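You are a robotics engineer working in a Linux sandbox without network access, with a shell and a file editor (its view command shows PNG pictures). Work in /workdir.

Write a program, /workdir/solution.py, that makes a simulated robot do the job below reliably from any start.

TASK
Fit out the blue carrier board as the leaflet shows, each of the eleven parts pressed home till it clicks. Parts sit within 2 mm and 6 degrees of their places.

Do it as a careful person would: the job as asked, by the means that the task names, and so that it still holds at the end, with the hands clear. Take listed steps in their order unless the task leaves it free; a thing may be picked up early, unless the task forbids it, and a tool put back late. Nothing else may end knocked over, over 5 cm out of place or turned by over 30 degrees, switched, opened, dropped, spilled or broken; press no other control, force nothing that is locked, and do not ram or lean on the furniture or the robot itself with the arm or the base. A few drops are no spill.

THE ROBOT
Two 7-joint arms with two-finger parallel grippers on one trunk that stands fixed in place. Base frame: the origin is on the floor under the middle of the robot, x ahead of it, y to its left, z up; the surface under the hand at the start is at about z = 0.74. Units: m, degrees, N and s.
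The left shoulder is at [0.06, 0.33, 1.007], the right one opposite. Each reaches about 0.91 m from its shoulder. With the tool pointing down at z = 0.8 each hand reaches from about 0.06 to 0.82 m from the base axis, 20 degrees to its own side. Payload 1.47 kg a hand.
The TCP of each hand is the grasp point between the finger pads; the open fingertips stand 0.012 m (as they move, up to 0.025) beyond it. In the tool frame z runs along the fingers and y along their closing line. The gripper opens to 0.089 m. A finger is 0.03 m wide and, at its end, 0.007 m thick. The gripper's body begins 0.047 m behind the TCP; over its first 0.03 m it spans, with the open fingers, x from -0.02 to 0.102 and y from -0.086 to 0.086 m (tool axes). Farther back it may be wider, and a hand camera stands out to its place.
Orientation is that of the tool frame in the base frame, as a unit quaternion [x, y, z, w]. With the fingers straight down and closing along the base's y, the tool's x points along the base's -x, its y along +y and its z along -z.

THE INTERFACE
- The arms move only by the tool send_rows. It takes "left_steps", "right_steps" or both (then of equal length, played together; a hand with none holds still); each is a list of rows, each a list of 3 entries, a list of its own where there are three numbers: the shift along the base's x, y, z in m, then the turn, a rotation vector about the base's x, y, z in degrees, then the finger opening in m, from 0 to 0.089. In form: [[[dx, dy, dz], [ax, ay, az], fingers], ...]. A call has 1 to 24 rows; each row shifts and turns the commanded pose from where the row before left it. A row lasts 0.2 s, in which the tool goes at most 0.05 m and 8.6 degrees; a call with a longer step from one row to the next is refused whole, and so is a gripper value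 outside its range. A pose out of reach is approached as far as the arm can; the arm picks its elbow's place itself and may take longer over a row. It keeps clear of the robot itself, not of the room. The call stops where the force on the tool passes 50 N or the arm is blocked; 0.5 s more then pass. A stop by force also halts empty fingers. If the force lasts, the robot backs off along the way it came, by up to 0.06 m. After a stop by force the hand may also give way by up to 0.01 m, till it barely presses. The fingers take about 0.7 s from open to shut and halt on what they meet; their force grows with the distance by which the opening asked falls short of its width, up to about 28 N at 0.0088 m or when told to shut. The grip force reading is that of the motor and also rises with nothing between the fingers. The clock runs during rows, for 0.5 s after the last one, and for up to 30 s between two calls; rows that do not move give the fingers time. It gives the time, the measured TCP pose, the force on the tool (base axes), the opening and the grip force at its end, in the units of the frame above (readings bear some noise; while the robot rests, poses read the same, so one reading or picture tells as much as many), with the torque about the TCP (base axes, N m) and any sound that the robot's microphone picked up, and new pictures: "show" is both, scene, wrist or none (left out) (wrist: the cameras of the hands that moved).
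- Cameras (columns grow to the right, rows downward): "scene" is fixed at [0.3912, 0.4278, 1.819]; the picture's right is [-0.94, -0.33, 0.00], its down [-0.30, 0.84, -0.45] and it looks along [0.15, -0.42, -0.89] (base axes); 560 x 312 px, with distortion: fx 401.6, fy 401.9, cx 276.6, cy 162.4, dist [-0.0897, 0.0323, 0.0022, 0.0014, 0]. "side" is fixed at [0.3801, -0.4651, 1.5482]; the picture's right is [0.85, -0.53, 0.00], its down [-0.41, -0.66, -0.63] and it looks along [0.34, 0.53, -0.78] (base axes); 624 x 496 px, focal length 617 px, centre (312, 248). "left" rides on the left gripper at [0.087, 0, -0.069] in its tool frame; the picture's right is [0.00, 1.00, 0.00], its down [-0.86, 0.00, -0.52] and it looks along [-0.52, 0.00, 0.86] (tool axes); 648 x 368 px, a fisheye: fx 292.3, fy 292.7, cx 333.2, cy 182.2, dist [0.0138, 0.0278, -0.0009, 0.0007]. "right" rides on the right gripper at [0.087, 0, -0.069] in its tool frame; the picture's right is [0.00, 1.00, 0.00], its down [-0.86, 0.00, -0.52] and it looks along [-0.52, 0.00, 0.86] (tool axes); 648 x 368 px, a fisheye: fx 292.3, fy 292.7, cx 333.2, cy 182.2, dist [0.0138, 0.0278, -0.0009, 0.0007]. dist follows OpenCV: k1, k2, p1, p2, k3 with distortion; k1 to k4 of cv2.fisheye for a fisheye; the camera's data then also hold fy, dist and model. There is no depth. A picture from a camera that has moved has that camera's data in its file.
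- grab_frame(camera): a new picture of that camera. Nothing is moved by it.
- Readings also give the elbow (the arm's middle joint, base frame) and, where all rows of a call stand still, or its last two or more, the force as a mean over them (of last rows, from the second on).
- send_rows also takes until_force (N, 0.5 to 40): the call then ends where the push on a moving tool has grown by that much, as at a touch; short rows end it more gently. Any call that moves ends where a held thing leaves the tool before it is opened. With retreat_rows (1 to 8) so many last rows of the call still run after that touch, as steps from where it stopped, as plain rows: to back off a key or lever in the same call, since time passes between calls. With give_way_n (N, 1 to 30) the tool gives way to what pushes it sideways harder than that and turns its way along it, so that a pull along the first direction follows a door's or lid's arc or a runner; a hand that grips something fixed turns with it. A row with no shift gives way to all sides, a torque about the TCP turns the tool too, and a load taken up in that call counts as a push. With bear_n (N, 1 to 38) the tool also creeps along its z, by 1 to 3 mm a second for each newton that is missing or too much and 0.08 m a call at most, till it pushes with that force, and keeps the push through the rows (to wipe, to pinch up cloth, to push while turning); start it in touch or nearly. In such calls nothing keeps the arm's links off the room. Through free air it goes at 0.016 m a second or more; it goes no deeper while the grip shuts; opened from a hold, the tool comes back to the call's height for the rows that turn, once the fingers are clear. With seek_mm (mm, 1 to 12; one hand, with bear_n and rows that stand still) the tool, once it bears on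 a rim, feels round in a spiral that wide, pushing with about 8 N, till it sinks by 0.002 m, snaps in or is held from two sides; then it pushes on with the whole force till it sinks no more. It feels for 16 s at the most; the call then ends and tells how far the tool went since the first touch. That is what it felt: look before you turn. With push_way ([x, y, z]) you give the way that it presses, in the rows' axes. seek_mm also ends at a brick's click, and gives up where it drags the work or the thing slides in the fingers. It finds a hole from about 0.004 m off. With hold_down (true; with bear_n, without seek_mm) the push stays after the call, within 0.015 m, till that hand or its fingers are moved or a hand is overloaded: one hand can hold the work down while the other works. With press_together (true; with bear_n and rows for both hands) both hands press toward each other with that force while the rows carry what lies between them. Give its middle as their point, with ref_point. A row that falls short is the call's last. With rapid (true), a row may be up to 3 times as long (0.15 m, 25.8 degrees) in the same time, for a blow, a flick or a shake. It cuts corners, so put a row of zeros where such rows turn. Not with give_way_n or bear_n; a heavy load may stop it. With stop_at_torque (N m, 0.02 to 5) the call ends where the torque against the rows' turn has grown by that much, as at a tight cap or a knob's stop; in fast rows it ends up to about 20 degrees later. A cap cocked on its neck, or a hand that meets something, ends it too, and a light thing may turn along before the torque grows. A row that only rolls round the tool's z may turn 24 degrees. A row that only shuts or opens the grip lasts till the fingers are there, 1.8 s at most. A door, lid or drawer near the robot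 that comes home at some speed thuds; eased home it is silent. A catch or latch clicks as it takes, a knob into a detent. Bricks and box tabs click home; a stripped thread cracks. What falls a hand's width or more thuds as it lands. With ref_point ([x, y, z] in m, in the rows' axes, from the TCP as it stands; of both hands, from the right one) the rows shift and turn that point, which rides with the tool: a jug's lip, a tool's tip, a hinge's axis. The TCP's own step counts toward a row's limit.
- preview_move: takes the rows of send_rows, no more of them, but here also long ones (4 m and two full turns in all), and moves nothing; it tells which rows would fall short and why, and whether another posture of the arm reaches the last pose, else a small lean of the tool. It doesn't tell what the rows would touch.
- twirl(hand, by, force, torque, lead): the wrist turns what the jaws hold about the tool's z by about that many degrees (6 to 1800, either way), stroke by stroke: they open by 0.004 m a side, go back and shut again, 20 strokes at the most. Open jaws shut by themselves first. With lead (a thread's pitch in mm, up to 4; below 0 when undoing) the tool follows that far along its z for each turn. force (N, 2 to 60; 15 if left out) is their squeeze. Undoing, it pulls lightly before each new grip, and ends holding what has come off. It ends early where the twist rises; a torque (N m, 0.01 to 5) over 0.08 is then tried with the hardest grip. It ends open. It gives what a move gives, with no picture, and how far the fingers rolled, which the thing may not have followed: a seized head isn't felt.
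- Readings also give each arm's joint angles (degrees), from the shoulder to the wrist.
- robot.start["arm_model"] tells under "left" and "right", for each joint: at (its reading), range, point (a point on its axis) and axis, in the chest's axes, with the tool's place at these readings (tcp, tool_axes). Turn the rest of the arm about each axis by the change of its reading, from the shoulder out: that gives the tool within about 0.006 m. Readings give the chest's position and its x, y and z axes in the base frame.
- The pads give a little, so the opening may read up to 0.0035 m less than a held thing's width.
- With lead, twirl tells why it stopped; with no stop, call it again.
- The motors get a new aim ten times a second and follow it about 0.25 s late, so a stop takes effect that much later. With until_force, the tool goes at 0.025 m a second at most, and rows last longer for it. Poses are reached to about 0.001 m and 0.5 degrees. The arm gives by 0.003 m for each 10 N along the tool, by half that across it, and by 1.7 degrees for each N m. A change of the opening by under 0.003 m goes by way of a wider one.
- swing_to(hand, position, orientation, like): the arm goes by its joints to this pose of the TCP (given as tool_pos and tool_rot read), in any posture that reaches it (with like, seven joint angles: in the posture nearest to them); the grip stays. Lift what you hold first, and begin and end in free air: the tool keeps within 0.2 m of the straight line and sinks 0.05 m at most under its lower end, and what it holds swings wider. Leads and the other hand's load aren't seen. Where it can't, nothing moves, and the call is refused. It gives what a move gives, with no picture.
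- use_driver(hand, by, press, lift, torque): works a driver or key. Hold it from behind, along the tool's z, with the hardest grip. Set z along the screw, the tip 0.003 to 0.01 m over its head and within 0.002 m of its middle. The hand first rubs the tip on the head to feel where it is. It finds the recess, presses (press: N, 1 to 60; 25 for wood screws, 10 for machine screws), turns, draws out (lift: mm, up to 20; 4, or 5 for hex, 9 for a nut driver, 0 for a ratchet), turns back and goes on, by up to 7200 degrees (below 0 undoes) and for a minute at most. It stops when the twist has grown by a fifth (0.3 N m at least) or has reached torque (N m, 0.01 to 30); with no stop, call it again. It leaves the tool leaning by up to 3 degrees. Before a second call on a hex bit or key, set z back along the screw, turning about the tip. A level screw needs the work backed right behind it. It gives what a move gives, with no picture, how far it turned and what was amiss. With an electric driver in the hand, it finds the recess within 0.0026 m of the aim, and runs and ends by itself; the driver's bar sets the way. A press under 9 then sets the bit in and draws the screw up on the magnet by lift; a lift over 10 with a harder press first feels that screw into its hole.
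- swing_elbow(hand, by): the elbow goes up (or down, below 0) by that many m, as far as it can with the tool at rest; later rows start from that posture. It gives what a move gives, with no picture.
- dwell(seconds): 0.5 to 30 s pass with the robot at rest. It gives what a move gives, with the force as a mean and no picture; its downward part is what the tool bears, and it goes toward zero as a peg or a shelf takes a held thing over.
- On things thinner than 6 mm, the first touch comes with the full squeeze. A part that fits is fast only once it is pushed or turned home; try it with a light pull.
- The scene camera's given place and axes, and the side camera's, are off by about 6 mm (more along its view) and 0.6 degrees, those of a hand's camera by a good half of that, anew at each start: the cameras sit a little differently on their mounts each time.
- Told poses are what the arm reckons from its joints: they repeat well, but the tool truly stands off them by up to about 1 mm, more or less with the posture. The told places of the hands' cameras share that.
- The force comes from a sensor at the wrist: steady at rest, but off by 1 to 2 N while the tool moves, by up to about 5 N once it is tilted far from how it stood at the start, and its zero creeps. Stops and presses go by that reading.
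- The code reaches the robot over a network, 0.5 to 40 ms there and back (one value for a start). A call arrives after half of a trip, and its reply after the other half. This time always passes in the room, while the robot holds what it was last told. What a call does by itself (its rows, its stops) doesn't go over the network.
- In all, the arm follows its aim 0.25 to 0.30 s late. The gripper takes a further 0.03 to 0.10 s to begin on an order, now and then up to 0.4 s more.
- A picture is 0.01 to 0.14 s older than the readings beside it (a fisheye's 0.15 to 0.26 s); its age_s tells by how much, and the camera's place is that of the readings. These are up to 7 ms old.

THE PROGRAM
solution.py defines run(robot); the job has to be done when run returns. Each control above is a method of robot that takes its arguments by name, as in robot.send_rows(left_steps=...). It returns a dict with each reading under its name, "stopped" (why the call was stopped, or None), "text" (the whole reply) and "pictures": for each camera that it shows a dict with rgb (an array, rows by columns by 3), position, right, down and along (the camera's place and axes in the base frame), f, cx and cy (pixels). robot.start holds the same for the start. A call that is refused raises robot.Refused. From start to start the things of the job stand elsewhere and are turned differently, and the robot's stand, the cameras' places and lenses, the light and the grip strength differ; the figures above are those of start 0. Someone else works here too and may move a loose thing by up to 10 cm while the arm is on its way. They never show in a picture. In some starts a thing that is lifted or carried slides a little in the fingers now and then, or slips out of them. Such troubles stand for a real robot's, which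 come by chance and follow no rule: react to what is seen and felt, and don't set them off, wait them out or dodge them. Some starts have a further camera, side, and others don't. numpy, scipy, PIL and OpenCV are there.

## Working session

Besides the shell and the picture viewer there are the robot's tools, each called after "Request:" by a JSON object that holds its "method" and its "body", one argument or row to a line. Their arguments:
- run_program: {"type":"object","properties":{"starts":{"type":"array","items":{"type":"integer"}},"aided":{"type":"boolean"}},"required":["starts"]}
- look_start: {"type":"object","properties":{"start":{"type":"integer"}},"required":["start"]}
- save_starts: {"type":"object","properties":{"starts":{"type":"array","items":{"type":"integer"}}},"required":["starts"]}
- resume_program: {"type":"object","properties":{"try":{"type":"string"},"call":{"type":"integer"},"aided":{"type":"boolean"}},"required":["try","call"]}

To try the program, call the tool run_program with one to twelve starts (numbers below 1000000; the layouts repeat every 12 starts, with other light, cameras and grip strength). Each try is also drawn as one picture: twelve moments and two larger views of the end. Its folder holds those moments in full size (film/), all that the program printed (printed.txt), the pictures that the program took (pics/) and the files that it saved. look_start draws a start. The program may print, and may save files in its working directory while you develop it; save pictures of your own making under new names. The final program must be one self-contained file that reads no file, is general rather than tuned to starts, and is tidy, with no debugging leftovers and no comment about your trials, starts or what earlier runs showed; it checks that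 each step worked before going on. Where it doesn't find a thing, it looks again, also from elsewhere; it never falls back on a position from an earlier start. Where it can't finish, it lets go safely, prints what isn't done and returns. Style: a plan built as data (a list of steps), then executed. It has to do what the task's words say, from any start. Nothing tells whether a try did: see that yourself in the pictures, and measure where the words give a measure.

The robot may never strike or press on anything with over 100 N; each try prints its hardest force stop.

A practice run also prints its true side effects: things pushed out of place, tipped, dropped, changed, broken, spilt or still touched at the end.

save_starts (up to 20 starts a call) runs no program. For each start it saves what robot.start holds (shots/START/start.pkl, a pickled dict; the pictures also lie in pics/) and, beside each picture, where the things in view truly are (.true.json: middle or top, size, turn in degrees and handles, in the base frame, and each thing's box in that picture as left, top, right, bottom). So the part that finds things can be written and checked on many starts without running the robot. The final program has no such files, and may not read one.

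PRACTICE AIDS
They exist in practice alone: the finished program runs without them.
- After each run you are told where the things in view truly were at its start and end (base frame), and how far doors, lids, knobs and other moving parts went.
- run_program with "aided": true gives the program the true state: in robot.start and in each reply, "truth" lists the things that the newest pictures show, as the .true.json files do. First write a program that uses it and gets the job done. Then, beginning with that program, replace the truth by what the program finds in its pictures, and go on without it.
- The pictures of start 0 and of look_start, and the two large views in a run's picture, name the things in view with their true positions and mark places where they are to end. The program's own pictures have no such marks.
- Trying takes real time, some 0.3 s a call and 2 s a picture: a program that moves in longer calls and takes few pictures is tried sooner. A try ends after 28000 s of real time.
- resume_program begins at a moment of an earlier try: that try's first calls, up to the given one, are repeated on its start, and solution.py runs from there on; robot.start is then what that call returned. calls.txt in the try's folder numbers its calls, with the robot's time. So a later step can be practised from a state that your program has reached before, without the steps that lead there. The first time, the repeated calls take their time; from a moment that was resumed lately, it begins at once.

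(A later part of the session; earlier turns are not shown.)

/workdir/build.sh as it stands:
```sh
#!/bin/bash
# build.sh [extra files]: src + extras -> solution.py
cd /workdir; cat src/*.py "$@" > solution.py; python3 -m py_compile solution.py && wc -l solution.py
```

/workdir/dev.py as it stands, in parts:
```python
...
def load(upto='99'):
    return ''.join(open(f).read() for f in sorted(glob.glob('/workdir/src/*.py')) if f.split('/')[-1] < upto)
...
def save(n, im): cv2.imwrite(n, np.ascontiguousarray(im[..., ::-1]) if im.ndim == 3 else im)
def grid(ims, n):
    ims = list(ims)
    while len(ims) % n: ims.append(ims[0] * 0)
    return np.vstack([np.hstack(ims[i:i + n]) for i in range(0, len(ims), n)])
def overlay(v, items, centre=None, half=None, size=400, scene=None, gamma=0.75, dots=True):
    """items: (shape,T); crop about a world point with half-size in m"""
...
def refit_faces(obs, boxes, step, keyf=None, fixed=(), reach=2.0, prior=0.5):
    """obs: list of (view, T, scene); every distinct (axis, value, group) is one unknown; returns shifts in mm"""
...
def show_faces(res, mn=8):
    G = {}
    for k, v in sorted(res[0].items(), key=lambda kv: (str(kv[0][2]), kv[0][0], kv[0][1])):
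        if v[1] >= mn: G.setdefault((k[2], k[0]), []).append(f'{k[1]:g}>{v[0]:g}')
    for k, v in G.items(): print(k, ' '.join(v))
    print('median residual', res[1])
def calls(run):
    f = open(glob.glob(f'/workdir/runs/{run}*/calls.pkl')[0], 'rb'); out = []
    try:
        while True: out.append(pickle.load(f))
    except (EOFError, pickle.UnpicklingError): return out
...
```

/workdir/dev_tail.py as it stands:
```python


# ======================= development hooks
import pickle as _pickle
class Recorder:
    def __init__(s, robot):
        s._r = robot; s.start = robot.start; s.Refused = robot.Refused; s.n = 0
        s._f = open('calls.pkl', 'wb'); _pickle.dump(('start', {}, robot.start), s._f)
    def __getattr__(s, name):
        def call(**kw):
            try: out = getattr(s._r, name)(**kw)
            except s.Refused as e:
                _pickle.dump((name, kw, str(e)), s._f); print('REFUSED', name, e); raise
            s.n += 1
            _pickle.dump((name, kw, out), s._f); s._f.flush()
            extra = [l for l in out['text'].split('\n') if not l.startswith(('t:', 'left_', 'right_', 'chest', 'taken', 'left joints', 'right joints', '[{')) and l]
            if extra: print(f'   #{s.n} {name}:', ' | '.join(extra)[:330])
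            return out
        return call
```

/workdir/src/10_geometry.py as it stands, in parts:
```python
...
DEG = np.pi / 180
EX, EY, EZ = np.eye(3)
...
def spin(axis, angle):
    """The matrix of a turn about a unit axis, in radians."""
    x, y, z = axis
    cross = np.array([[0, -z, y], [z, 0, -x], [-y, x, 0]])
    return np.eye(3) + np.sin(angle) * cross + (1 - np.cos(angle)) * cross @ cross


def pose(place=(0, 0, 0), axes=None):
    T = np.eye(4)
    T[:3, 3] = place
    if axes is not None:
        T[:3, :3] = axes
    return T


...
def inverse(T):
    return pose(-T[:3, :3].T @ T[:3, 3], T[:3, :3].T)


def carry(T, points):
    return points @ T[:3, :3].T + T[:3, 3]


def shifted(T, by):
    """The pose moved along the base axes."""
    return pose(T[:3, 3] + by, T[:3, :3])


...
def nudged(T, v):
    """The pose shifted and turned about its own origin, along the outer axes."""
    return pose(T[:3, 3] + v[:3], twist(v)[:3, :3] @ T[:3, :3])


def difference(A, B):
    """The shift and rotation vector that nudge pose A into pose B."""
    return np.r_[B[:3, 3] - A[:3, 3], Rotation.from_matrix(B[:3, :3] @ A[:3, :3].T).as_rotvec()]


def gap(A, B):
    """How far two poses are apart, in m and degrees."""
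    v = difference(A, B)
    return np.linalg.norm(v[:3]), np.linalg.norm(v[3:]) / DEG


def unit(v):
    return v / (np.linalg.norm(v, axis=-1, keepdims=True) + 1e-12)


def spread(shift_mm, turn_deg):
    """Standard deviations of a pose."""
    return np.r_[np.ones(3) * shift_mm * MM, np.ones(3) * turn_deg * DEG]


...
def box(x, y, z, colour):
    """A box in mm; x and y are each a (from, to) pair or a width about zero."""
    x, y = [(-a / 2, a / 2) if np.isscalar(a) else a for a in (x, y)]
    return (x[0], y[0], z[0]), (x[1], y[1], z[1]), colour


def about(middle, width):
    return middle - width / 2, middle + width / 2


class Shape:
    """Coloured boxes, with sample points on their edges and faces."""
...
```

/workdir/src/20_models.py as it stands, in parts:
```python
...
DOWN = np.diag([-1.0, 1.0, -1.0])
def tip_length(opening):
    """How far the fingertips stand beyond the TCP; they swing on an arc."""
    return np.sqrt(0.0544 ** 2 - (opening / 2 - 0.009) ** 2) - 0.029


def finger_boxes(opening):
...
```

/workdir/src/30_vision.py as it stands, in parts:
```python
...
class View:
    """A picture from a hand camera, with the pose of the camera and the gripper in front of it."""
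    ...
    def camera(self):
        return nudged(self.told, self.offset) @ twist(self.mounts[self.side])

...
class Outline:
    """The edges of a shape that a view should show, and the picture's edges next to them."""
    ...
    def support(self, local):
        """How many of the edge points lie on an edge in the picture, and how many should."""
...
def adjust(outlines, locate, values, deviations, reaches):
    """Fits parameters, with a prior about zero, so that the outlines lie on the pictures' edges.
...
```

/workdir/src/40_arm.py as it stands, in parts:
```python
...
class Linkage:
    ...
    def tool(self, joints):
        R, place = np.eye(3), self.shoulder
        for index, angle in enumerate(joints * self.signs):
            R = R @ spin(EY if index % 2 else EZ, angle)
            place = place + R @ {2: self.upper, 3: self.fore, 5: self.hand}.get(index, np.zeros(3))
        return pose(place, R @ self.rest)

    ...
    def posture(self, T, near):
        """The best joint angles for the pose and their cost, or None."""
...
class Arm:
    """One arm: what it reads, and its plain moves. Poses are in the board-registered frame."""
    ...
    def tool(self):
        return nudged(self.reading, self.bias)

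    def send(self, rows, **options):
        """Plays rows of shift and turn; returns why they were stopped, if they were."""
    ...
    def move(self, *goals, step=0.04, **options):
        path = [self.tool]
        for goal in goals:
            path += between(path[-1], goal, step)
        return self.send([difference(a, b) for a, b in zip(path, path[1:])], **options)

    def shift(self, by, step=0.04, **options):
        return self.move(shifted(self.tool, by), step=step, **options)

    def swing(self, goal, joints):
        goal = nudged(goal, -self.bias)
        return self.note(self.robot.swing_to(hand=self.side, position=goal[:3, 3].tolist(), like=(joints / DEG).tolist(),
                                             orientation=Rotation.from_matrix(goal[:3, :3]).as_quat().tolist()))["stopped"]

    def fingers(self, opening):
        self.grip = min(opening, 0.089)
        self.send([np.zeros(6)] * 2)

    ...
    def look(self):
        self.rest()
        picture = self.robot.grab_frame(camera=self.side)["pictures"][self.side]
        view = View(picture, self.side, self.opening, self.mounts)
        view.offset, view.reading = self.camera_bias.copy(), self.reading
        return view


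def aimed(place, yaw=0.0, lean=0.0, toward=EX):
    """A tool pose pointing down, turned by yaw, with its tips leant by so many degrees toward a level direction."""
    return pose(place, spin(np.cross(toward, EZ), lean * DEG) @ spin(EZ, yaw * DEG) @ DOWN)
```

View /workdir/v/a.png

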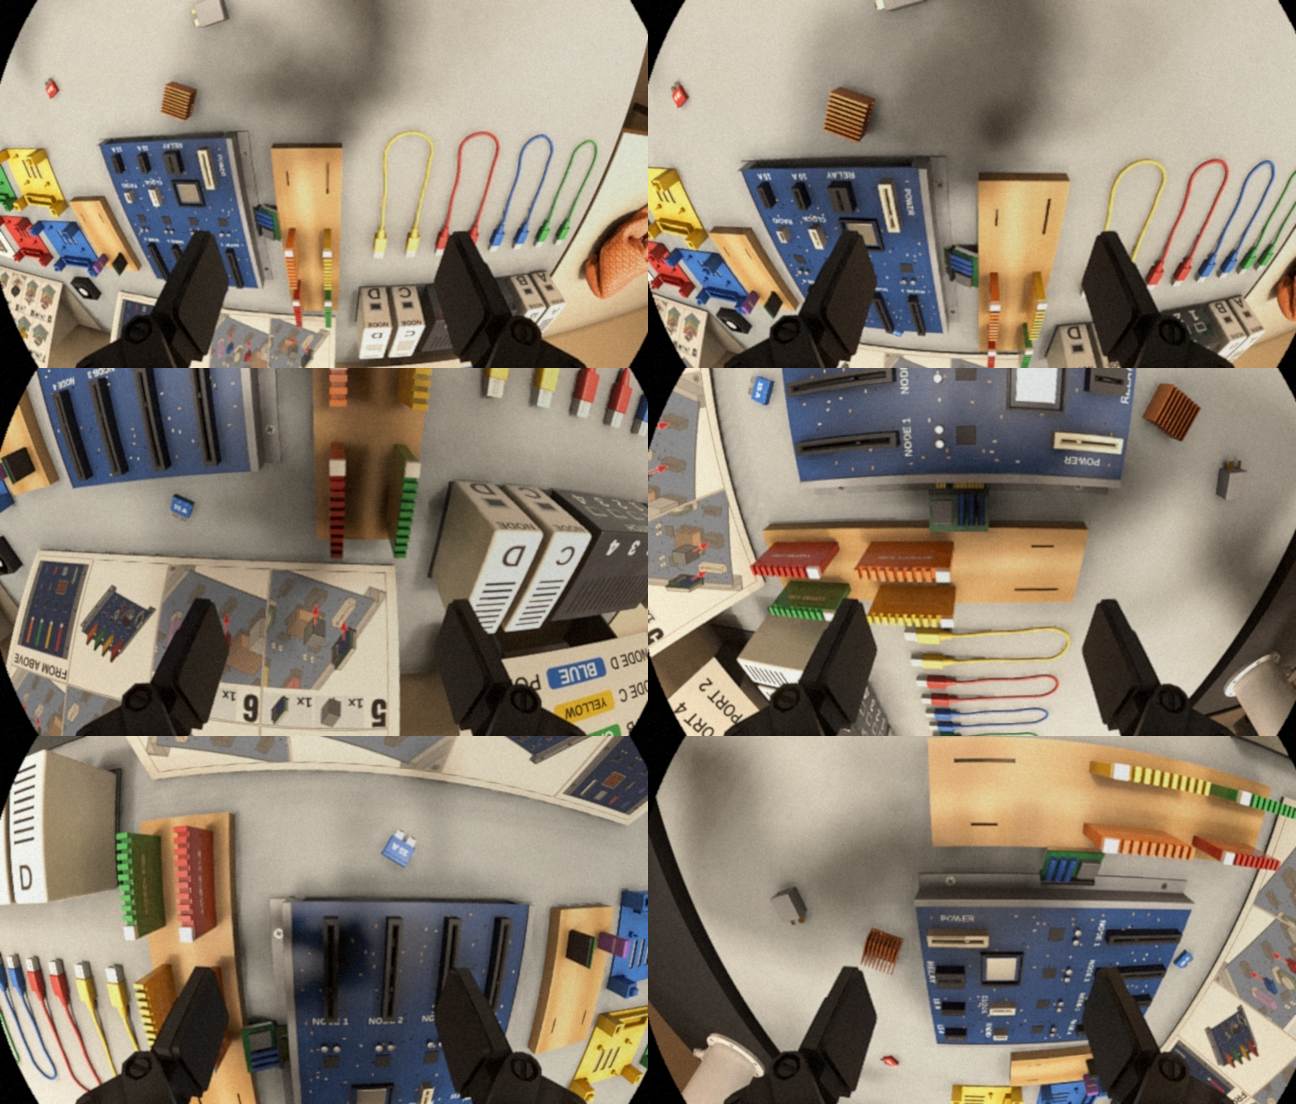

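```bash
cd /workdir && cat > d8.py <<'E'
exec(open('/workdir/dev.py').read())
log=pickle.load(open('runs/004_start8/log.pkl','rb'))
mounts,Bs=pickle.load(open('cal8b.pkl','rb'))
T8={}
for l in log:
    for t in l[4]: T8[t['name']]=t
def V(i):
    v=View(log[i][3],log[i][0],0.0888,mounts); v.offset[:3]=Bs['left'][:3,3]-Bs[log[i][0]][:3,3]
    v.scene=[(Shape(finger_boxes(v.opening),0),v.tool)]; return v
E
cat > /tmp/a.py <<'E'
exec(open('/workdir/d8.py').read())
print({k:(t['centre'],t['yaw'],t['tilt'],t['size']) for k,t in T8.items() if 'patch' not in k and 'deck' not in k}); print(Bs)
ims=[]
for name,ids,h in (('red fuse',range(18,22),.017),('grey relay',range(30,34),.025),('power module',range(54,58),.032),('copper chip cooler',range(26,30),.028)):
    ims+=[overlay(V(i),[],np.array(T8[name]['centre']),h,300) for i in ids]
save('v/a.png',grid(ims,4))
E
python3 /tmp/a.py
```

```text
{'red node module': ([0.717, 0.103, 0.77], -90.0, 0, [0.008, 0.066, 0.047]), 'yellow node module': ([0.622, 0.145, 0.77], -90.0, 0, [0.008, 0.066, 0.047]), 'green node module': ([0.717, 0.145, 0.77], -90.0, 0, [0.008, 0.066, 0.047]), 'orange node module': ([0.622, 0.103, 0.77], -90.0, 0, [0.008, 0.066, 0.047]), 'clock card': ([0.637, -0.192, 0.765], -98.0, 0, [0.007, 0.026, 0.034]), 'purple radio stick': ([0.631, -0.233, 0.767], -98.0, 0, [0.008, 0.016, 0.039]), 'power module': ([0.416, 0.126, 0.746], -17.0, 90, [0.012, 0.042, 0.037]), 'grey relay': ([0.437, 0.025, 0.748], 132.0, 90, [0.016, 0.023, 0.033]), 'red fuse': ([0.411, -0.141, 0.743], 59.0, 88, [0.006, 0.019, 0.022]), 'blue fuse': ([0.387, -0.084, 0.743], -14.0, 88, [0.006, 0.019, 0.022]), 'copper chip cooler': ([0.383, 0.049, 0.749], -21.0, 0, [0.03, 0.03, 0.018]), 'card holder': ([0.594, -0.207, 0.747], -98.0, 0, [0.072, 0.14, 0.014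]), 'module holder': ([0.624, 0.124, 0.747], -90.0, 0, [0.072, 0.275, 0.014]), 'carrier board leaflet': ([0.875, -0.058, 0.873], -90.0, 0, [0.42, 0.193, 0.265]), 'roof fan': ([0.787, -0.36, 0.75], -82.0, 0, [0.05, 0.05, 0.02])}
{'left': array([[ 1.    , -0.0007, -0.0005,  0.5868],
       [ 0.0007,  1.    , -0.0017, -0.0398],
       [ 0.0005,  0.0017,  1.    ,  0.7599],
       [ 0.    ,  0.    ,  0.    ,  1.    ]]), 'right': array([[ 1.    , -0.0006, -0.0011,  0.5875],
       [ 0.0006,  1.    , -0.0022, -0.0382],
       [ 0.0011,  0.0022,  1.    ,  0.7595],
       [ 0.    ,  0.    ,  0.    ,  1.    ]])}
```

View /workdir/v/a.png

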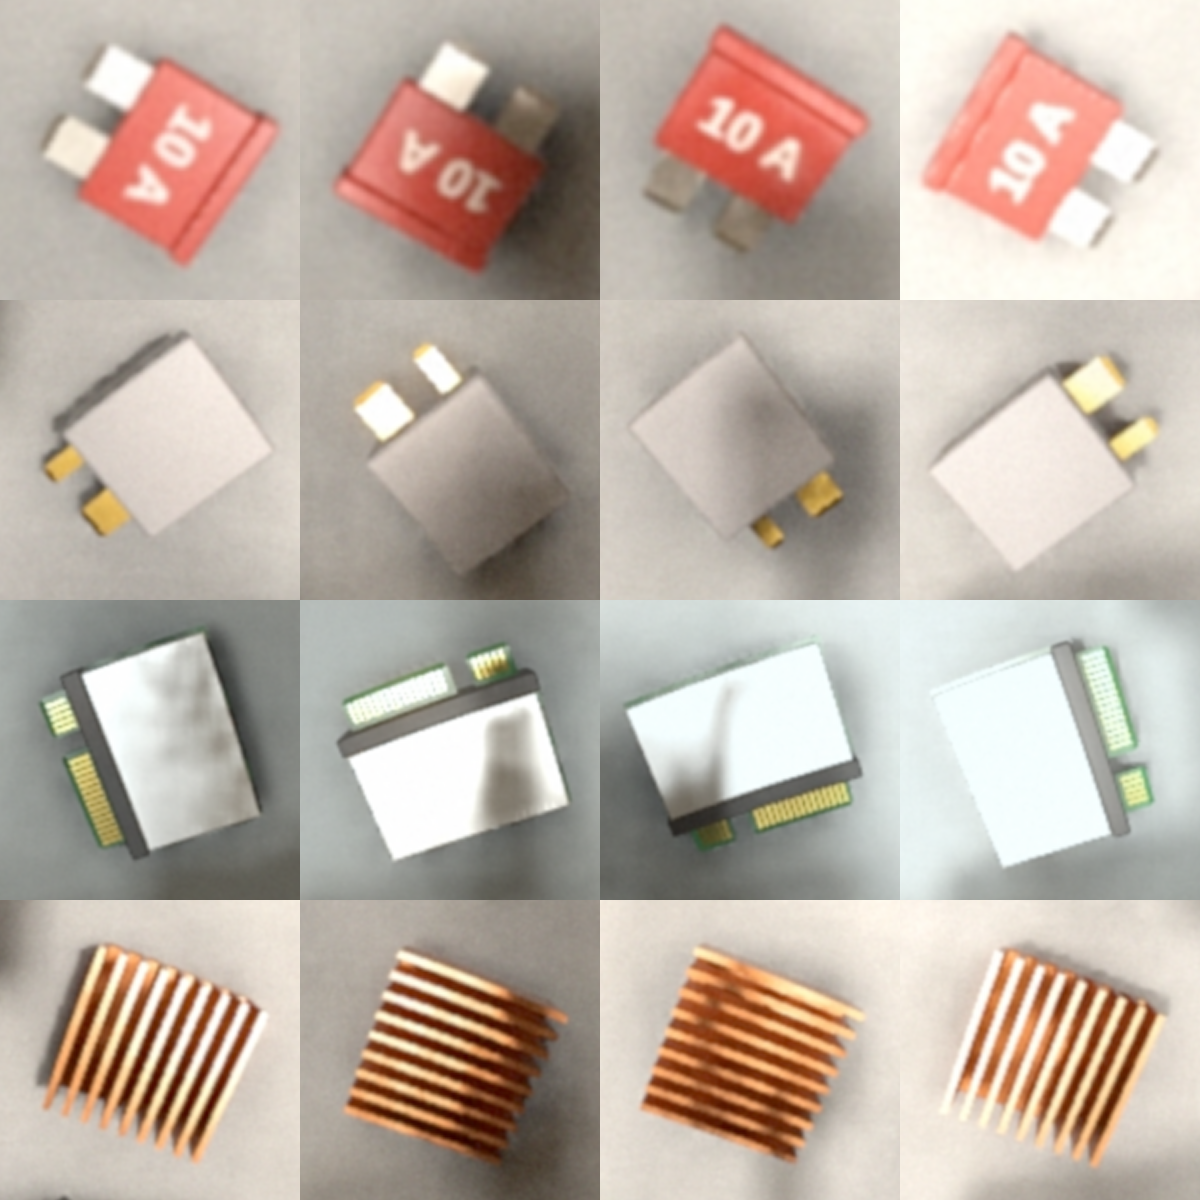

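```bash
cd /workdir && cat > /tmp/a.py <<'E'
exec(open('/workdir/d8.py').read())
ims=[]
for name,ids,h in (('clock card',range(34,38),.026),('purple radio stick',range(34,38),.026),('orange node module',range(58,62),.05)):
    ims+=[overlay(V(i),[],np.array(T8[name]['centre']),h,320) for i in ids]
save('v/a.png',grid(ims,4))
for i in list(range(34,38))+list(range(58,62)): print(i,V(i).eye,V(i).camera[:3,0])
E
python3 /tmp/a.py
```

```text
34 [ 0.6116 -0.1937  0.8862] [-0.007   0.9999  0.0107]
35 [ 0.6375 -0.2169  0.8858] [-1.     -0.0091  0.0031]
36 [ 0.6356 -0.1681  0.8855] [1.     0.006  0.0052]
37 [ 0.661  -0.1914  0.8851] [ 0.0091 -1.      0.0031]
58 [0.5572 0.1034 0.9037] [0.0028 1.     0.0004]
59 [0.6198 0.038  0.9034] [-1.      0.0061 -0.0029]
60 [0.6221 0.1678 0.9029] [ 1.      0.0017 -0.0012]
61 [0.6859 0.1019 0.903 ] [ 0.003 -1.    -0.004]
```

View /workdir/v/a.png

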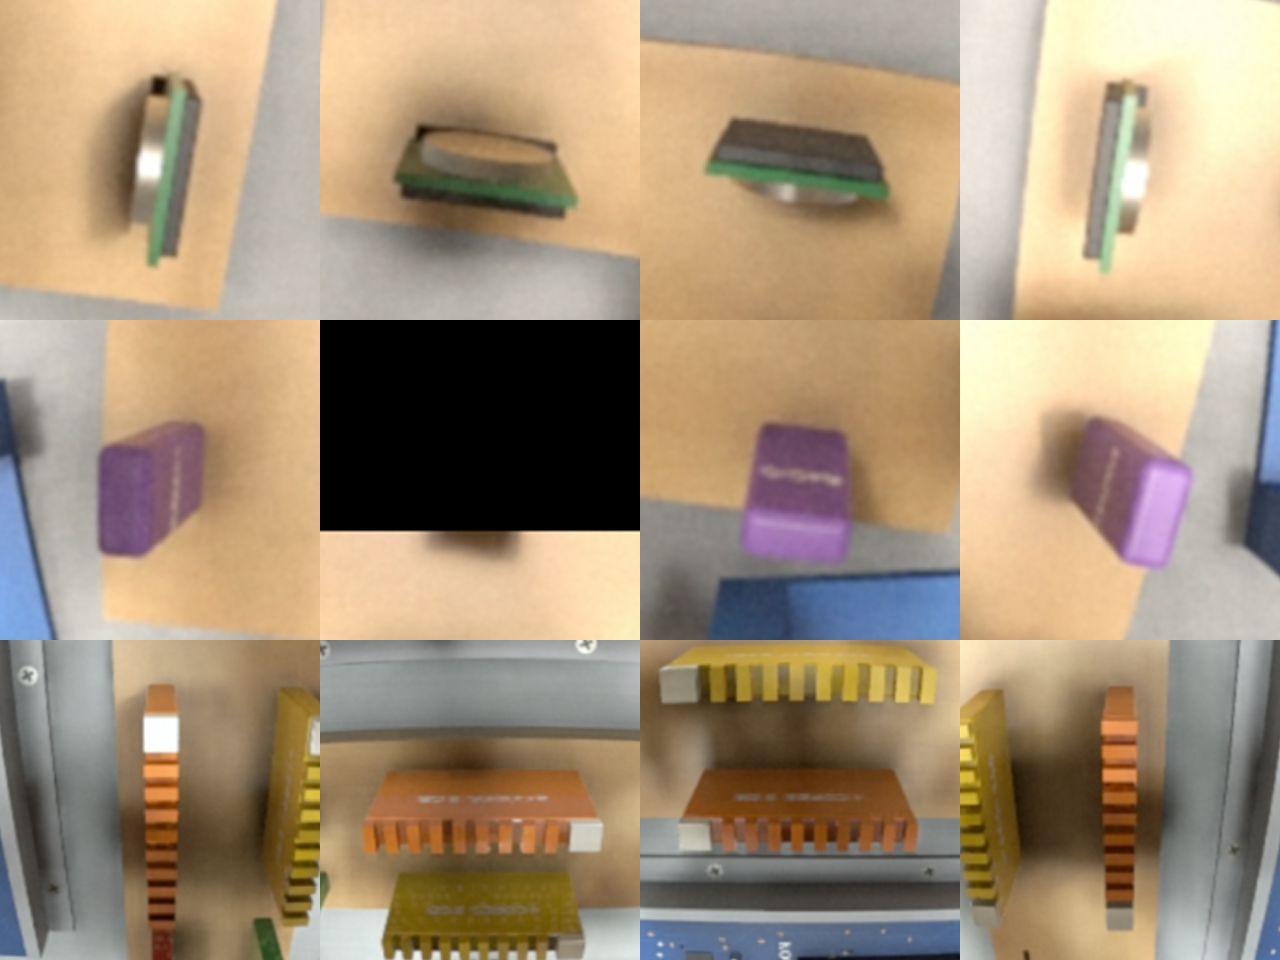

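```bash
cd /workdir && cat > src/25_parts.py <<'E'
# ---------------------------------------------------------------- the parts
# Each is drawn as it sits on the board: the origin is in the middle of its shoulder, and its contacts point down.

def module_boxes(colour):
    return ([box(66, 8, (0, 35), colour), box((-33, -24), 8, (35, 40), "white"),
             box((-31, -14.5), 1.6, (-7, 0), "gold"), box((-11.5, 31), 1.6, (-7, 0), "gold")]
            + [box(about(31.2 - 6.2 * k, 3.4), 8, (35, 40), colour) for k in range(9)])


def fuse_boxes(colour):
    return [box(18, 5, (0, 12.6), colour), box(19, 6, (12.6, 15), colour),
            box((-7.3, -2), 1.4, (-7, 0), "mirror"), box((2, 7.3), 1.4, (-7, 0), "mirror")]


def cooler_boxes():
    return [box(30, 30, (0, 3), "copper")] + [box(about(3.6 * k, 1.3), 30, (3, 18), "copper") for k in range(-4, 5)]


def relay_boxes():
    return [box(23, 16, (0, 26), "grey"), box((-9, -2), 1.6, (-7, 0), "gold"), box((4.5, 8), 1.6, (-7, 0), "gold")]


def power_boxes():
    return [box(42, 1.6, (3, 30), "card"), box(42, 9, (0, 4), "chip"), box(40, (0.8, 5), (4, 29.5), "mirror"),
            box((-19, 5.5), 1.6, (-7, 0), "gold"), box((9.5, 19), 1.6, (-7, 0), "gold")]


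def clock_boxes():
    return [box(26, 1.6, (0, 28), "card"), box(23, (0.8, 3), (2, 27), "black"), box(20, (-3.8, -0.8), (6, 26), "mirror"),
            box((-8, 1.5), 1.6, (-6, 0), "gold"), box((3.5, 8), 1.6, (-6, 0), "gold")]


def radio_boxes():
    return [box(16, 8, (0, 32), "purple"), box(8, 2.4, (-7, 0), "mirror")]


E
cat >> dev.py <<'E'
def fit_pose(views, S, T, dev=spread(3,6), reaches=(8,5,3,2,1.5), rounds=2, scene=None):
    for r in range(rounds):
        ols=[Outline(v,S,T,v.scene+(scene or [])) for v in views]; C=[inverse(v.camera) for v in views]
        p=adjust(ols,lambda p:[c@nudged(T,p) for c in C],np.zeros(6),dev,reaches if r==0 else reaches[-2:])
        T=nudged(T,p)
    s=sum(o.support(c@T) for o,c in zip(ols,C))
    return T,s[0]/s[1]
def best_pose(views,S,t,lying,scene=None):
    out=[]
    for k in range(4):
        for f in ((1,-1) if lying else (0,)):
            R=spin(EZ,(t['yaw']+90*k)*DEG)@spin(EX,f*90*DEG)
            T=pose(np.array(t['centre'])-R@S.middle,R)
            out.append(fit_pose(views,S,T,scene=scene)+(k,f))
    return sorted(out,key=lambda o:-o[1])
E
cat > /tmp/a.py <<'E'
exec(open('/workdir/d8.py').read())
ims=[]; P={}
holders=[(Shape([box(T8[n]['size'][0]*1e3,T8[n]['size'][1]*1e3,(-7,7),'wood')],0),pose(T8[n]['centre'],spin(EZ,T8[n]['yaw']*DEG))) for n in ('card holder','module holder')]
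for name,ids,h,B,ly in (('red fuse',range(18,22),.017,fuse_boxes('red'),1),('blue fuse',range(22,26),.017,fuse_boxes('blue'),1),('grey relay',range(30,34),.025,relay_boxes(),1),('power module',range(54,58),.032,power_boxes(),1),('copper chip cooler',range(26,30),.028,cooler_boxes(),0),
   ('clock card',range(34,38),.026,clock_boxes(),0),('purple radio stick',(34,36,37,37),.026,radio_boxes(),0),('orange node module',range(58,62),.05,module_boxes('orange'),0)):
    vs=[V(i) for i in ids]; S=Shape(B,1.0)
    o=best_pose(vs,S,T8[name],ly,holders); T=o[0][0]; P[name]=T
    print(name,[(round(x[1],2),x[2],x[3]) for x in o[:3]],carry(T,S.middle),T8[name]['centre'],T[:3,3],T[:3,2])
    show_faces(refit_faces([(v,T,v.scene+holders) for v in vs],B,1.0,reach=3,prior=1),5)
    if name!='blue fuse': ims+=[overlay(v,[(S,T)],np.array(T8[name]['centre']),h,300,scene=holders) for v in vs[:3:2]]
save('v/a.png',grid(ims,4)); pickle.dump(P,open('p8.pkl','wb'))
E
python3 /tmp/a.py
```

```text
red fuse [(np.float64(0.57), 1, 1), (np.float64(0.57), 3, -1), (np.float64(0.25), 1, -1)] [ 0.4104 -0.141   0.742 ] [0.411, -0.141, 0.743] [ 0.4083 -0.1444  0.7418] [0.5218 0.8504 0.068 ]
('', 'x') -9.5>-9.64 -9>-9.22 -7.3>-7.36 -2>-1.85 2>1.98 7.3>7.42 9>9.21 9.5>9.67
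('', 'y') -3>-2.37 -2.5>-2.28 -0.7>0.39 0.7>1.06 2.5>2 3>2.21
('', 'z') -7>-6.6 0>-0.08 12.6>12.64 15>15.08
median residual 0.29771985800403605
blue fuse [(np.float64(0.57), 1, 1), (np.float64(0.57), 3, -1), (np.float64(0.22), 3, 1)] [ 0.3865 -0.0843  0.7425] [0.387, -0.084, 0.743] [ 0.3826 -0.0834  0.7424] [ 0.9697 -0.2439  0.0117]
('', 'x') -9.5>-9.57 -9>-9.14 -7.3>-7.43 -2>-1.8 2>1.75 7.3>7.43 9>9.18 9.5>9.61
('', 'y') -3>-2.51 -2.5>-2.33 -0.7>0.25 0.7>0.35 2.5>2.21 3>3.14
('', 'z') -7>-6.58 0>-0.01 12.6>12.37 15>14.93
median residual 0.2553341035840939
grey relay [(np.float64(0.36), 1, 1), (np.float64(0.3), 3, -1), (np.float64(0.16), 1, -1)] [0.4366 0.0246 0.7443] [0.437, 0.025, 0.748] [0.4424 0.0172 0.7456] [-0.6163  0.7754 -0.1377]
('', 'x') -11.5>-11.37 -9>-8.17 -2>-1.74 4.5>4.32 8>8.05 11.5>11.41
('', 'y') -8>-8.39 -0.8>0.39 0.8>0.87 8>8.6
('', 'z') -7>-7.05 0>0.32 26>25.73
median residual 0.5100416633582191
power module [(np.float64(0.1), 2, 1), (np.float64(0.09), 3, 1), (np.float64(0.09), 1, 1)] [0.4157 0.1264 0.7455] [0.416, 0.126, 0.746] [0.4127 0.1154 0.744 ] [0.2612 0.9594 0.1062]
('', 'x') -21>-20.67 -20>-19.8 20>19.94 21>21.15
('', 'y') -0.8>-0.74 0.8>0.46 4.5>4.49 5>5.63
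('', 'z') -7>-7.07 0>0.18 4>4.07 29.5>29.41 30>29.96
median residual 1.3382794958601667
copper chip cooler [(np.float64(0.62), 3, 0), (np.float64(0.62), 1, 0), (np.float64(0.24), 0, 0)] [0.3826 0.0492 0.7485] [0.383, 0.049, 0.749] [0.3826 0.0492 0.7395] [ 0.0049 -0.0037  1.    ]
('', 'x') -15.05>-15.05 -15>-14.83 -13.75>-13.53 -11.45>-11.48 -10.15>-9.99 -7.85>-7.87 -6.55>-6.47 -4.25>-4.29 -2.95>-2.8 -0.65>-0.73 0.65>0.74 2.95>2.85 4.25>4.3 6.55>6.45 7.85>7.88 10.15>10.05 11.45>11.49 13.75>13.63 15>14.75 15.05>14.96
('', 'y') -15>-14.84 15>14.84
('', 'z') 0>-0.34 3>3.13 18>18.19
median residual 0.24318599036411012
clock card [(np.float64(0.64), 1, 0), (np.float64(0.49), 3, 0), (np.float64(0.07), 0, 0)] [ 0.6362 -0.1914  0.7648] [0.637, -0.192, 0.765] [ 0.6361 -0.1907  0.7538] [ 0.012  -0.0277  0.9995]
('', 'x') -13>-12.82 -11.5>-11.66 11.5>11.75 13>12.98
('', 'y') -3.8>-3.98 -0.8>-0.85 0.8>0.77 3>3.15
('', 'z') 2>2.52 6>6.15 26>25.09 27>27.11 28>27.75
median residual 0.3118654170078252
purple radio stick [(np.float64(0.46), 1, 0), (np.float64(0.46), 3, 0), (np.float64(0.29), 0, 0)] [ 0.6307 -0.2344  0.7619] [0.631, -0.233, 0.767] [ 0.6306 -0.2345  0.7494] [0.0055 0.0129 0.9999]
('', 'x') -8>-7.82 8>7.69
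('', 'y') -4>-2.63 4>4.14
('', 'z') 32>34.61
median residual 0.4923964521695471
orange node module [(np.float64(0.58), 1, 0), (np.float64(0.48), 3, 0), (np.float64(0.13), 0, 0)] [0.6211 0.1031 0.7701] [0.622, 0.103, 0.77] [0.621  0.103  0.7536] [0.0023 0.0064 1.    ]
('', 'x') -33>-32.11 -24>-23.72 -20.1>-20.19 -16.7>-17.03 -13.9>-13.99 -10.5>-10.63 -7.7>-7.84 -4.3>-4.4 -1.5>-1.61 1.9>1.94 4.7>4.78 8.1>8.11 10.9>10.97 14.3>14.3 17.1>17.24 20.5>20.51 23.3>23.39 26.7>26.72 29.5>29.63 32.9>32.89 33>32.75
('', 'y') -4>-4.15 4>4.13
('', 'z') 35>35.28 40>39.78
median residual 0.31722197038967037
```

View /workdir/v/a.png

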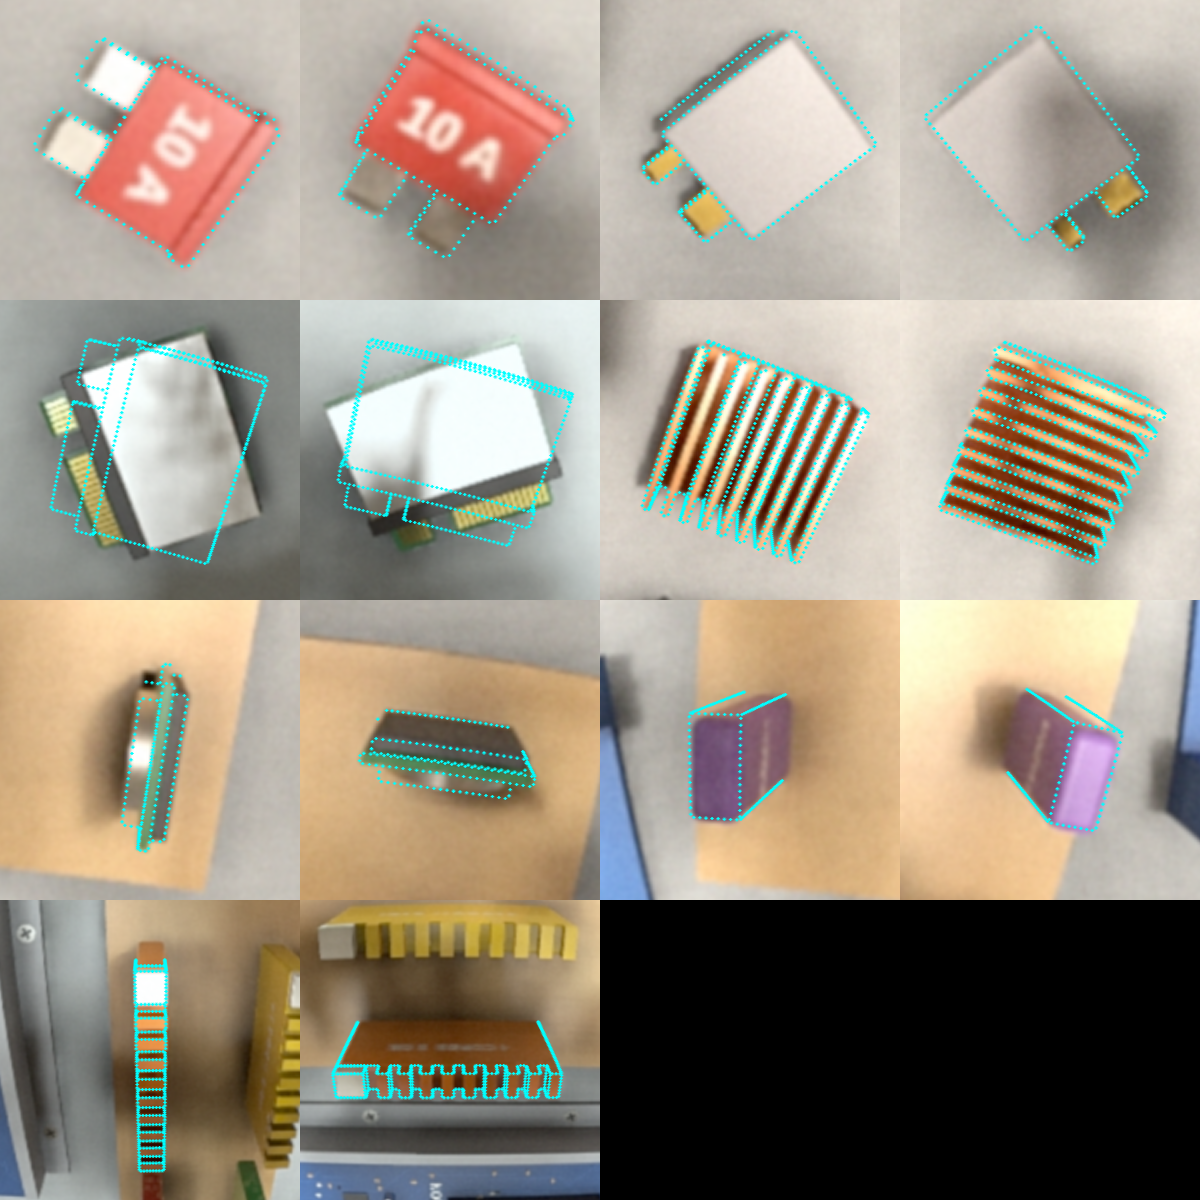

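```bash
cd /workdir && cat > /tmp/a.py <<'E'
exec(open('/workdir/d8.py').read())
P=pickle.load(open('p8.pkl','rb'))
b={}
for s in mounts:
    D=[difference(pose(l[2][s+'_tool_pos'],Rotation.from_quat(l[2][s+'_tool_rot']).as_matrix()),V(i).tool) for i,l in enumerate(log) if l[0]==s and i>0]
    b[s]=np.median(D,0); print(s,b[s]*1e3,np.std(D,0)*1e3)
b['right'][:3]+=Bs['left'][:3,3]-Bs['right'][:3,3]
f=lambda a:'np.array(%s)'%np.round(a,5).tolist()
open('k8.py','w').write('P8={%s}\nB8=%s\nM8={%s}\nBIAS={%s}\nCB=%s\n'%(','.join(f'{k!r}:{f(v)}' for k,v in P.items()),f(Bs['left']),','.join(f'{k!r}:{f(v)}' for k,v in mounts.items()),','.join(f'{k!r}:{f(v)}' for k,v in b.items()),f(Bs['left'][:3,3]-Bs['right'][:3,3])))
E
python3 /tmp/a.py; cat > exp_common.py <<'E'
def setup(robot):
    global L,R,rob
    rob = robot = Recorder(robot)
    L,R = [Arm(robot, s, M8) for s in ('left', 'right')]
    for a in (L,R): a.bias=BIAS[a.side].copy(); a.grip=min(a.opening,0.089)
    R.camera_bias[:3]=CB
    return L,R
def go(a, G):
    r = a.linkage.posture(G, a.joints)
    if r is None: print('unreachable', a.side, G[:3, 3]); return False
    s=a.swing(G, r[0]) if np.abs(r[0] - a.joints).max() > 60 * DEG else a.move(G)
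    if s or gap(a.tool,G)[0]>0.003: print('go',a.side,s,gap(a.tool,G))
def st(a,tag=''):
    print(tag,a.side,np.round(a.tool[:3,3]*1e3,1),np.round(a.force,1),np.round(a.reply[a.side+'_torque'],2),a.opening,a.reply[a.side+'_grasp_force'])
def flat(T,lying=False):
    if lying:
        z=unit(T[:3,2]*[1,1,0]); y=EZ*np.sign(T[2,1]); return pose(T[:3,3],np.column_stack([np.cross(y,z),y,z]))
    return pose(T[:3,3],spin(EZ,np.arctan2(T[1,0],T[0,0])))
E
cat > exp1.py <<'E'
def run(robot):
    L,R=setup(robot)
    go(R, aimed((0.33, -0.36, 0.98), -90))
    # module
    G=pose((0,0,0.018+tip_length(0.008)),spin(EZ,np.pi)@DOWN)
    T=flat(P8['orange node module'])@G
    L.grip=0.024
    go(L,shifted(T,0.08*EZ)); L.move(shifted(T,0.03*EZ)); L.move(T,step=0.01,until_force=6); L.move(T); st(L,'at')
    L.fingers(0.0); st(L,'shut'); L.look()
    L.shift(0.012*EZ,step=0.004); st(L,'up'); L.shift(0.06*EZ); L.look()
    S=B8@pose((0.07,-0.06,0.009))@G
    L.move(shifted(S,0.06*EZ)); L.move(shifted(S,0.012*EZ)); L.move(shifted(S,0.012*EZ)); L.look(); st(L,'hover')
    print('seat z',S[2,3])
    L.shift(-0.004*EZ)
    for k in range(30):
        L.send([np.r_[0,0,-0.0006,0,0,0]]); st(L,k)
        if L.force[2]>38 or 'click' in L.reply['text']: break
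    L.look(); L.fingers(0.024); st(L,'open'); L.shift(0.06*EZ); L.look()
    go(L, aimed((0.40, 0.25, 0.98), 180))
    # fuse
    F=flat(P8['red fuse'],True); z=F[:3,2]
    Rg=np.column_stack([-z,np.cross(-EZ,-z),-EZ])
    Tg=pose(F[:3,3]+z*(0.008-0.015),Rg); Tg[2,3]=0.7407+tip_length(0.0184)
    R.grip=0.03
    go(R,shifted(Tg,0.06*EZ)); R.move(shifted(Tg,0.01*EZ)); R.move(Tg,step=0.002,until_force=3); st(R,'at')
    R.fingers(0.0); st(R,'shut'); held=inverse(R.tool)@F; R.shift(0.1*EZ); R.look()
    H=pose((0.40,-0.025,0.87),np.column_stack([-EZ,np.cross(EY,-EZ),EY]))
    go(R,H); R.move(H); st(R,'present'); R.look()
    F=flat(R.tool@held); print(F)
    Tt=pose(F[:3,3]+EZ*(0.009+tip_length(0.006)),spin(EZ,np.pi)@DOWN)
    L.grip=0.02
    go(L,shifted(Tt,0.08*EZ)); L.look(); L.move(shifted(Tt,0.02*EZ)); st(L,'above'); L.look(); R.look()
    L.move(Tt,step=0.004,until_force=3); st(L,'down'); print(gap(L.tool,Tt)); L.look(); R.look()
    L.fingers(0.0); st(L,'shut'); R.fingers(0.03); st(R,'open'); R.shift(-0.05*EY); L.look(); R.look()
E
./build.sh dev_tail.py k8.py exp_common.py exp1.py
```

```text
left [-0.3272 -0.2097  0.1492  0.7148 -1.1089  1.5872] [0.2729 0.3166 0.1991 0.7888 0.8288 0.7026]
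right [ 0.4985  1.3301  0.6368  0.6809 -1.2713  1.6142] [0.2866 0.3374 0.1822 0.7968 0.8595 0.783 ]
634 solution.py
```

Request:
{"method": "run_program", "body": {
  "starts": [8],
  "aided": true
}}

```text
start 8: the program ran to its end; ended at 86 s after 86 calls; force stops 0; side effects: cb fuse0 is still touched; picture: runs/008_start8/film.png
truly, at the start (base frame, m): red node module middle [0.717, 0.103, 0.77], turned -90.0 degrees; yellow node module middle [0.622, 0.145, 0.77], turned -90.0 degrees; green node module middle [0.717, 0.145, 0.77], turned -90.0 degrees; orange node module middle [0.622, 0.103, 0.77], turned -90.0 degrees; clock card middle [0.637, -0.192, 0.765], turned -98.0 degrees; purple radio stick middle [0.631, -0.233, 0.767], turned -98.0 degrees; power module middle [0.416, 0.126, 0.746], turned -17.0 degrees; grey relay middle [0.437, 0.025, 0.748], turned 132.0 degrees; red fuse middle [0.411, -0.141, 0.743], turned 59.0 degrees; blue fuse middle [0.387, -0.084, 0.743], turned -14.0 degrees; copper chip cooler middle [0.383, 0.049, 0.749], turned -21.0 degrees; yellow deck middle [0.527, -0.33, 0.757], turned -93.0 degrees; card holder middle [0.594, -0.207, 0.747], turned -98.0 degrees; yellow patch lead middle [0.53, 0.233, 0.743]; red patch lead middle [0.529, 0.317, 0.743]; yellow patch plug middle [0.621, 0.254, 0.746], turned -90.0 degrees
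truly, at the end (base frame, m): red node module middle [0.717, 0.103, 0.77], turned -90.0 degrees; yellow node module middle [0.622, 0.145, 0.77], turned -90.0 degrees; green node module middle [0.717, 0.145, 0.77], turned -90.0 degrees; orange node module middle [0.682, -0.087, 0.773], turned -90.0 degrees; clock card middle [0.637, -0.192, 0.765], turned -98.0 degrees; purple radio stick middle [0.631, -0.233, 0.767], turned -98.0 degrees; power module middle [0.416, 0.126, 0.746], turned -17.0 degrees; grey relay middle [0.437, 0.025, 0.748], turned 132.0 degrees; red fuse middle [0.4, -0.001, 0.88], turned 90.0 degrees; blue fuse middle [0.387, -0.084, 0.743], turned -14.0 degrees; copper chip cooler middle [0.383, 0.049, 0.749], turned -21.0 degrees; card holder middle [0.594, -0.207, 0.747], turned -98.0 degrees; module holder middle [0.624, 0.124, 0.747], turned -90.0 degrees; yellow deck middle [0.527, -0.33, 0.757], turned -93.0 degrees; yellow patch lead middle [0.53, 0.233, 0.743]; yellow patch plug middle [0.621, 0.211, 0.746], turned -90.0 degrees
[ 0.  -0.3 -0.2] [0.03 0.01 0.01] 0.0084 27.7
15 left [650.6 -77.8 844.4] [ 0.  -0.1 -0.2] [0.02 0.   0.  ] 0.0084 27.8
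16 left [650.7 -77.9 844.4] [ 0.2 -0.2 -0.5] [0.03 0.03 0.  ] 0.0084 27.8
17 left [650.8 -77.9 843. ] [ 0.  -0.1 -0.3] [ 0.01 -0.01  0.  ] 0.0084 27.7
18 left [650.9 -78.  843.4] [-0.1 -0.1 -0.4] [ 0.01 -0.01  0.  ] 0.0084 27.9
19 left [650.8 -78.  842.4] [ 0.  -0.3 -0.3] [0.05 0.   0.  ] 0.0084 27.6
20 left [650.8 -77.9 841. ] [ 0.   0.  -0.3] [-0.01 -0.01  0.01] 0.0084 27.8
21 left [650.8 -77.9 841.2] [-0.2 -0.2 -0.5] [ 0.03 -0.04  0.01] 0.0084 28.3
22 left [651.  -78.1 840.2] [ 0.2 -0.2 -0.1] [0.02 0.02 0.01] 0.0084 27.8
23 left [651.  -78.1 840.2] [-0.1 -0.2 -0.3] [ 0.03 -0.01  0.  ] 0.0084 27.9
24 left [650.9 -78.2 839. ] [ 0.   0.  -0.3] [-0.01  0.01  0.  ] 0.0084 28.1
25 left [650.8 -78.1 839. ] [ 0.  -0.1 -0.3] [0.01 0.   0.01] 0.0084 28.1
26 left [650.9 -78.1 837.8] [-0.2  0.1 -0.6] [-0.01 -0.04  0.  ] 0.0084 28.3
27 left [650.9 -78.1 838. ] [-0.2 -0.1 -0.3] [ 0.   -0.02  0.  ] 0.0084 27.9
28 left [650.9 -78.1 836.6] [ 0.3  0.1 -0.5] [-0.03  0.04  0.  ] 0.0084 28.3
29 left [650.7 -78.  836.2] [-0.3  0.1 -0.5] [-0.02 -0.03  0.01] 0.0084 28.3
open left [650.7 -78.  836.6] [0.3 0.  0. ] [-0.01  0.04  0.  ] 0.0235 0.0
   #52 send_rows: left hand out of reach, approached as far as the arm can: row 2 (row 2: the arm is stretched; short by 0.028 m and 0.0 degrees)
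   #58 send_rows: stopped in row 6 (right hand): the force on the tool changed by as much as was asked; the commanded pose now lies on the row's line, as far along as the tool got
at right [ 404.6 -149.6  766. ] [ 0.  -0.2  0.4] [0.02 0.01 0.  ] 0.0297 0.1
shut right [ 403.7 -150.3  766.5] [ 0.4 -0.2  1. ] [0.04 0.01 0.  ] 0.0185 28.1
present right [399.  -25.2 869.4] [ 0.3 -0.2  0.1] [ 0.02 -0.02  0.05] 0.0185 27.9
[[-9.99999826e-01  5.89724132e-04  0.00000000e+00  3.99908243e-01]
 [-5.89724132e-04 -9.99999826e-01  0.00000000e+00 -4.68033982e-04]
 [ 0.00000000e+00  0.00000000e+00  1.00000000e+00  8.76733186e-01]
 [ 0.00000000e+00  0.00000000e+00  0.00000000e+00  1.00000000e+00]]
above left [4.007e+02 1.000e-01 9.314e+02] [0.  0.  0.1] [ 0.   -0.01  0.  ] 0.0196 0.0
down left [ 3.999e+02 -6.000e-01  9.112e+02] [ 0.1 -0.1 -0.2] [0.03 0.02 0.  ] 0.0196 0.1
(np.float64(0.0003784368524005452), np.float64(0.3648248006015623))
shut left [400.4  -1.7 911.6] [ 0.1 -2.4  0.1] [-0.08  0.02  0.03] 0.0064 27.3
open right [399.6 -25.4 869.4] [ 0.2 -0.1  0.1] [ 0.01 -0.02  0.02] 0.0305 0.1
```

```bash
cd /workdir && head -22 runs/008_start8/printed.txt | cut -c1-220; cat > /tmp/a.py <<'E'
exec(open('/workdir/dev.py').read())
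C = calls('008_start8')
ims=[c[2]['pictures'][c[1]['camera']]['rgb'] for c in C if c[0]=='grab_frame']
print(len(ims))
save('v/a.png', grid([ims[i] for i in (0,1,5,8,9,10,12,13)],2))
E
python3 /tmp/a.py
```

```text
at left [619.8 103.8 795.8] [ 0.1  0.  -0.2] [0.01 0.02 0.  ] 0.0235 0.1
shut left [619.9 103.6 796.8] [ 0.2 -0.1  0.2] [0.01 0.01 0.  ] 0.0084 28.6
up left [619.9 103.7 807.8] [ 0.1  0.  -0.8] [0.   0.01 0.  ] 0.0084 27.5
   #13 send_rows: left hand out of reach, approached as far as the arm can: row 6 (row 6: the arm is stretched; short by 0.029 m and 0.0 degrees)
   #14 send_rows: left hand out of reach, approached as far as the arm can: row 1 (row 1: the arm is stretched; short by 0.019 m and 0.0 degrees)
   #15 send_rows: left hand out of reach, approached as far as the arm can: row 1 (row 1: the arm is stretched; short by 0.018 m and 0.0 degrees)
hover left [651.3 -76.9 858. ] [-0.5  0.1 -0.4] [-0.01 -0.07  0.01] 0.0084 27.0
seat z 0.811970833246528
0 left [651.2 -77.  854.2] [ 0.  -0.3 -0.5] [0.05 0.   0.  ] 0.0084 27.9
1 left [650.2 -77.3 853.2] [-0.1  0.  -0.6] [ 0.   -0.02  0.  ] 0.0084 27.7
2 left [650.7 -78.2 851.8] [-0.2  0.5 -0.3] [-0.08 -0.04  0.  ] 0.0084 27.7
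3 left [650.7 -77.9 851.8] [-0.1 -0.3 -0.3] [ 0.04 -0.03  0.01] 0.0084 28.0
4 left [650.7 -77.8 850.8] [ 0.3  0.  -0.2] [0.   0.05 0.01] 0.0084 27.5
5 left [650.7 -77.9 850.8] [ 0.   0.1 -0.4] [-0.01  0.    0.  ] 0.0084 28.1
6 left [650.8 -78.  849.8] [ 0.   0.1 -0.4] [-0.02  0.    0.01] 0.0084 27.9
7 left [650.9 -78.  849.8] [ 0.1  0.  -0.6] [0.   0.01 0.  ] 0.0084 28.1
8 left [650.8 -77.9 848.8] [-0.1  0.2 -0.1] [-0.03 -0.01  0.01] 0.0084 27.9
9 left [650.8 -77.9 848.8] [ 0.1 -0.2 -0.3] [0.02 0.02 0.  ] 0.0084 27.8
10 left [650.9 -78.  848. ] [ 0.   0.  -0.4] [0. 0. 0.] 0.0084 27.3
11 left [650.8 -77.9 847.8] [-0.1 -0.3 -0.4] [ 0.05 -0.02  0.  ] 0.0084 28.0
12 left [650.7 -77.9 846.6] [ 0.   0.1 -0.3] [-0.01  0.    0.01] 0.0084 27.7
13 left [650.9 -78.  845.6] [ 0.   0.2 -0.4] [-0.04 -0.01  0.  ] 0.0084 27.6
14
```

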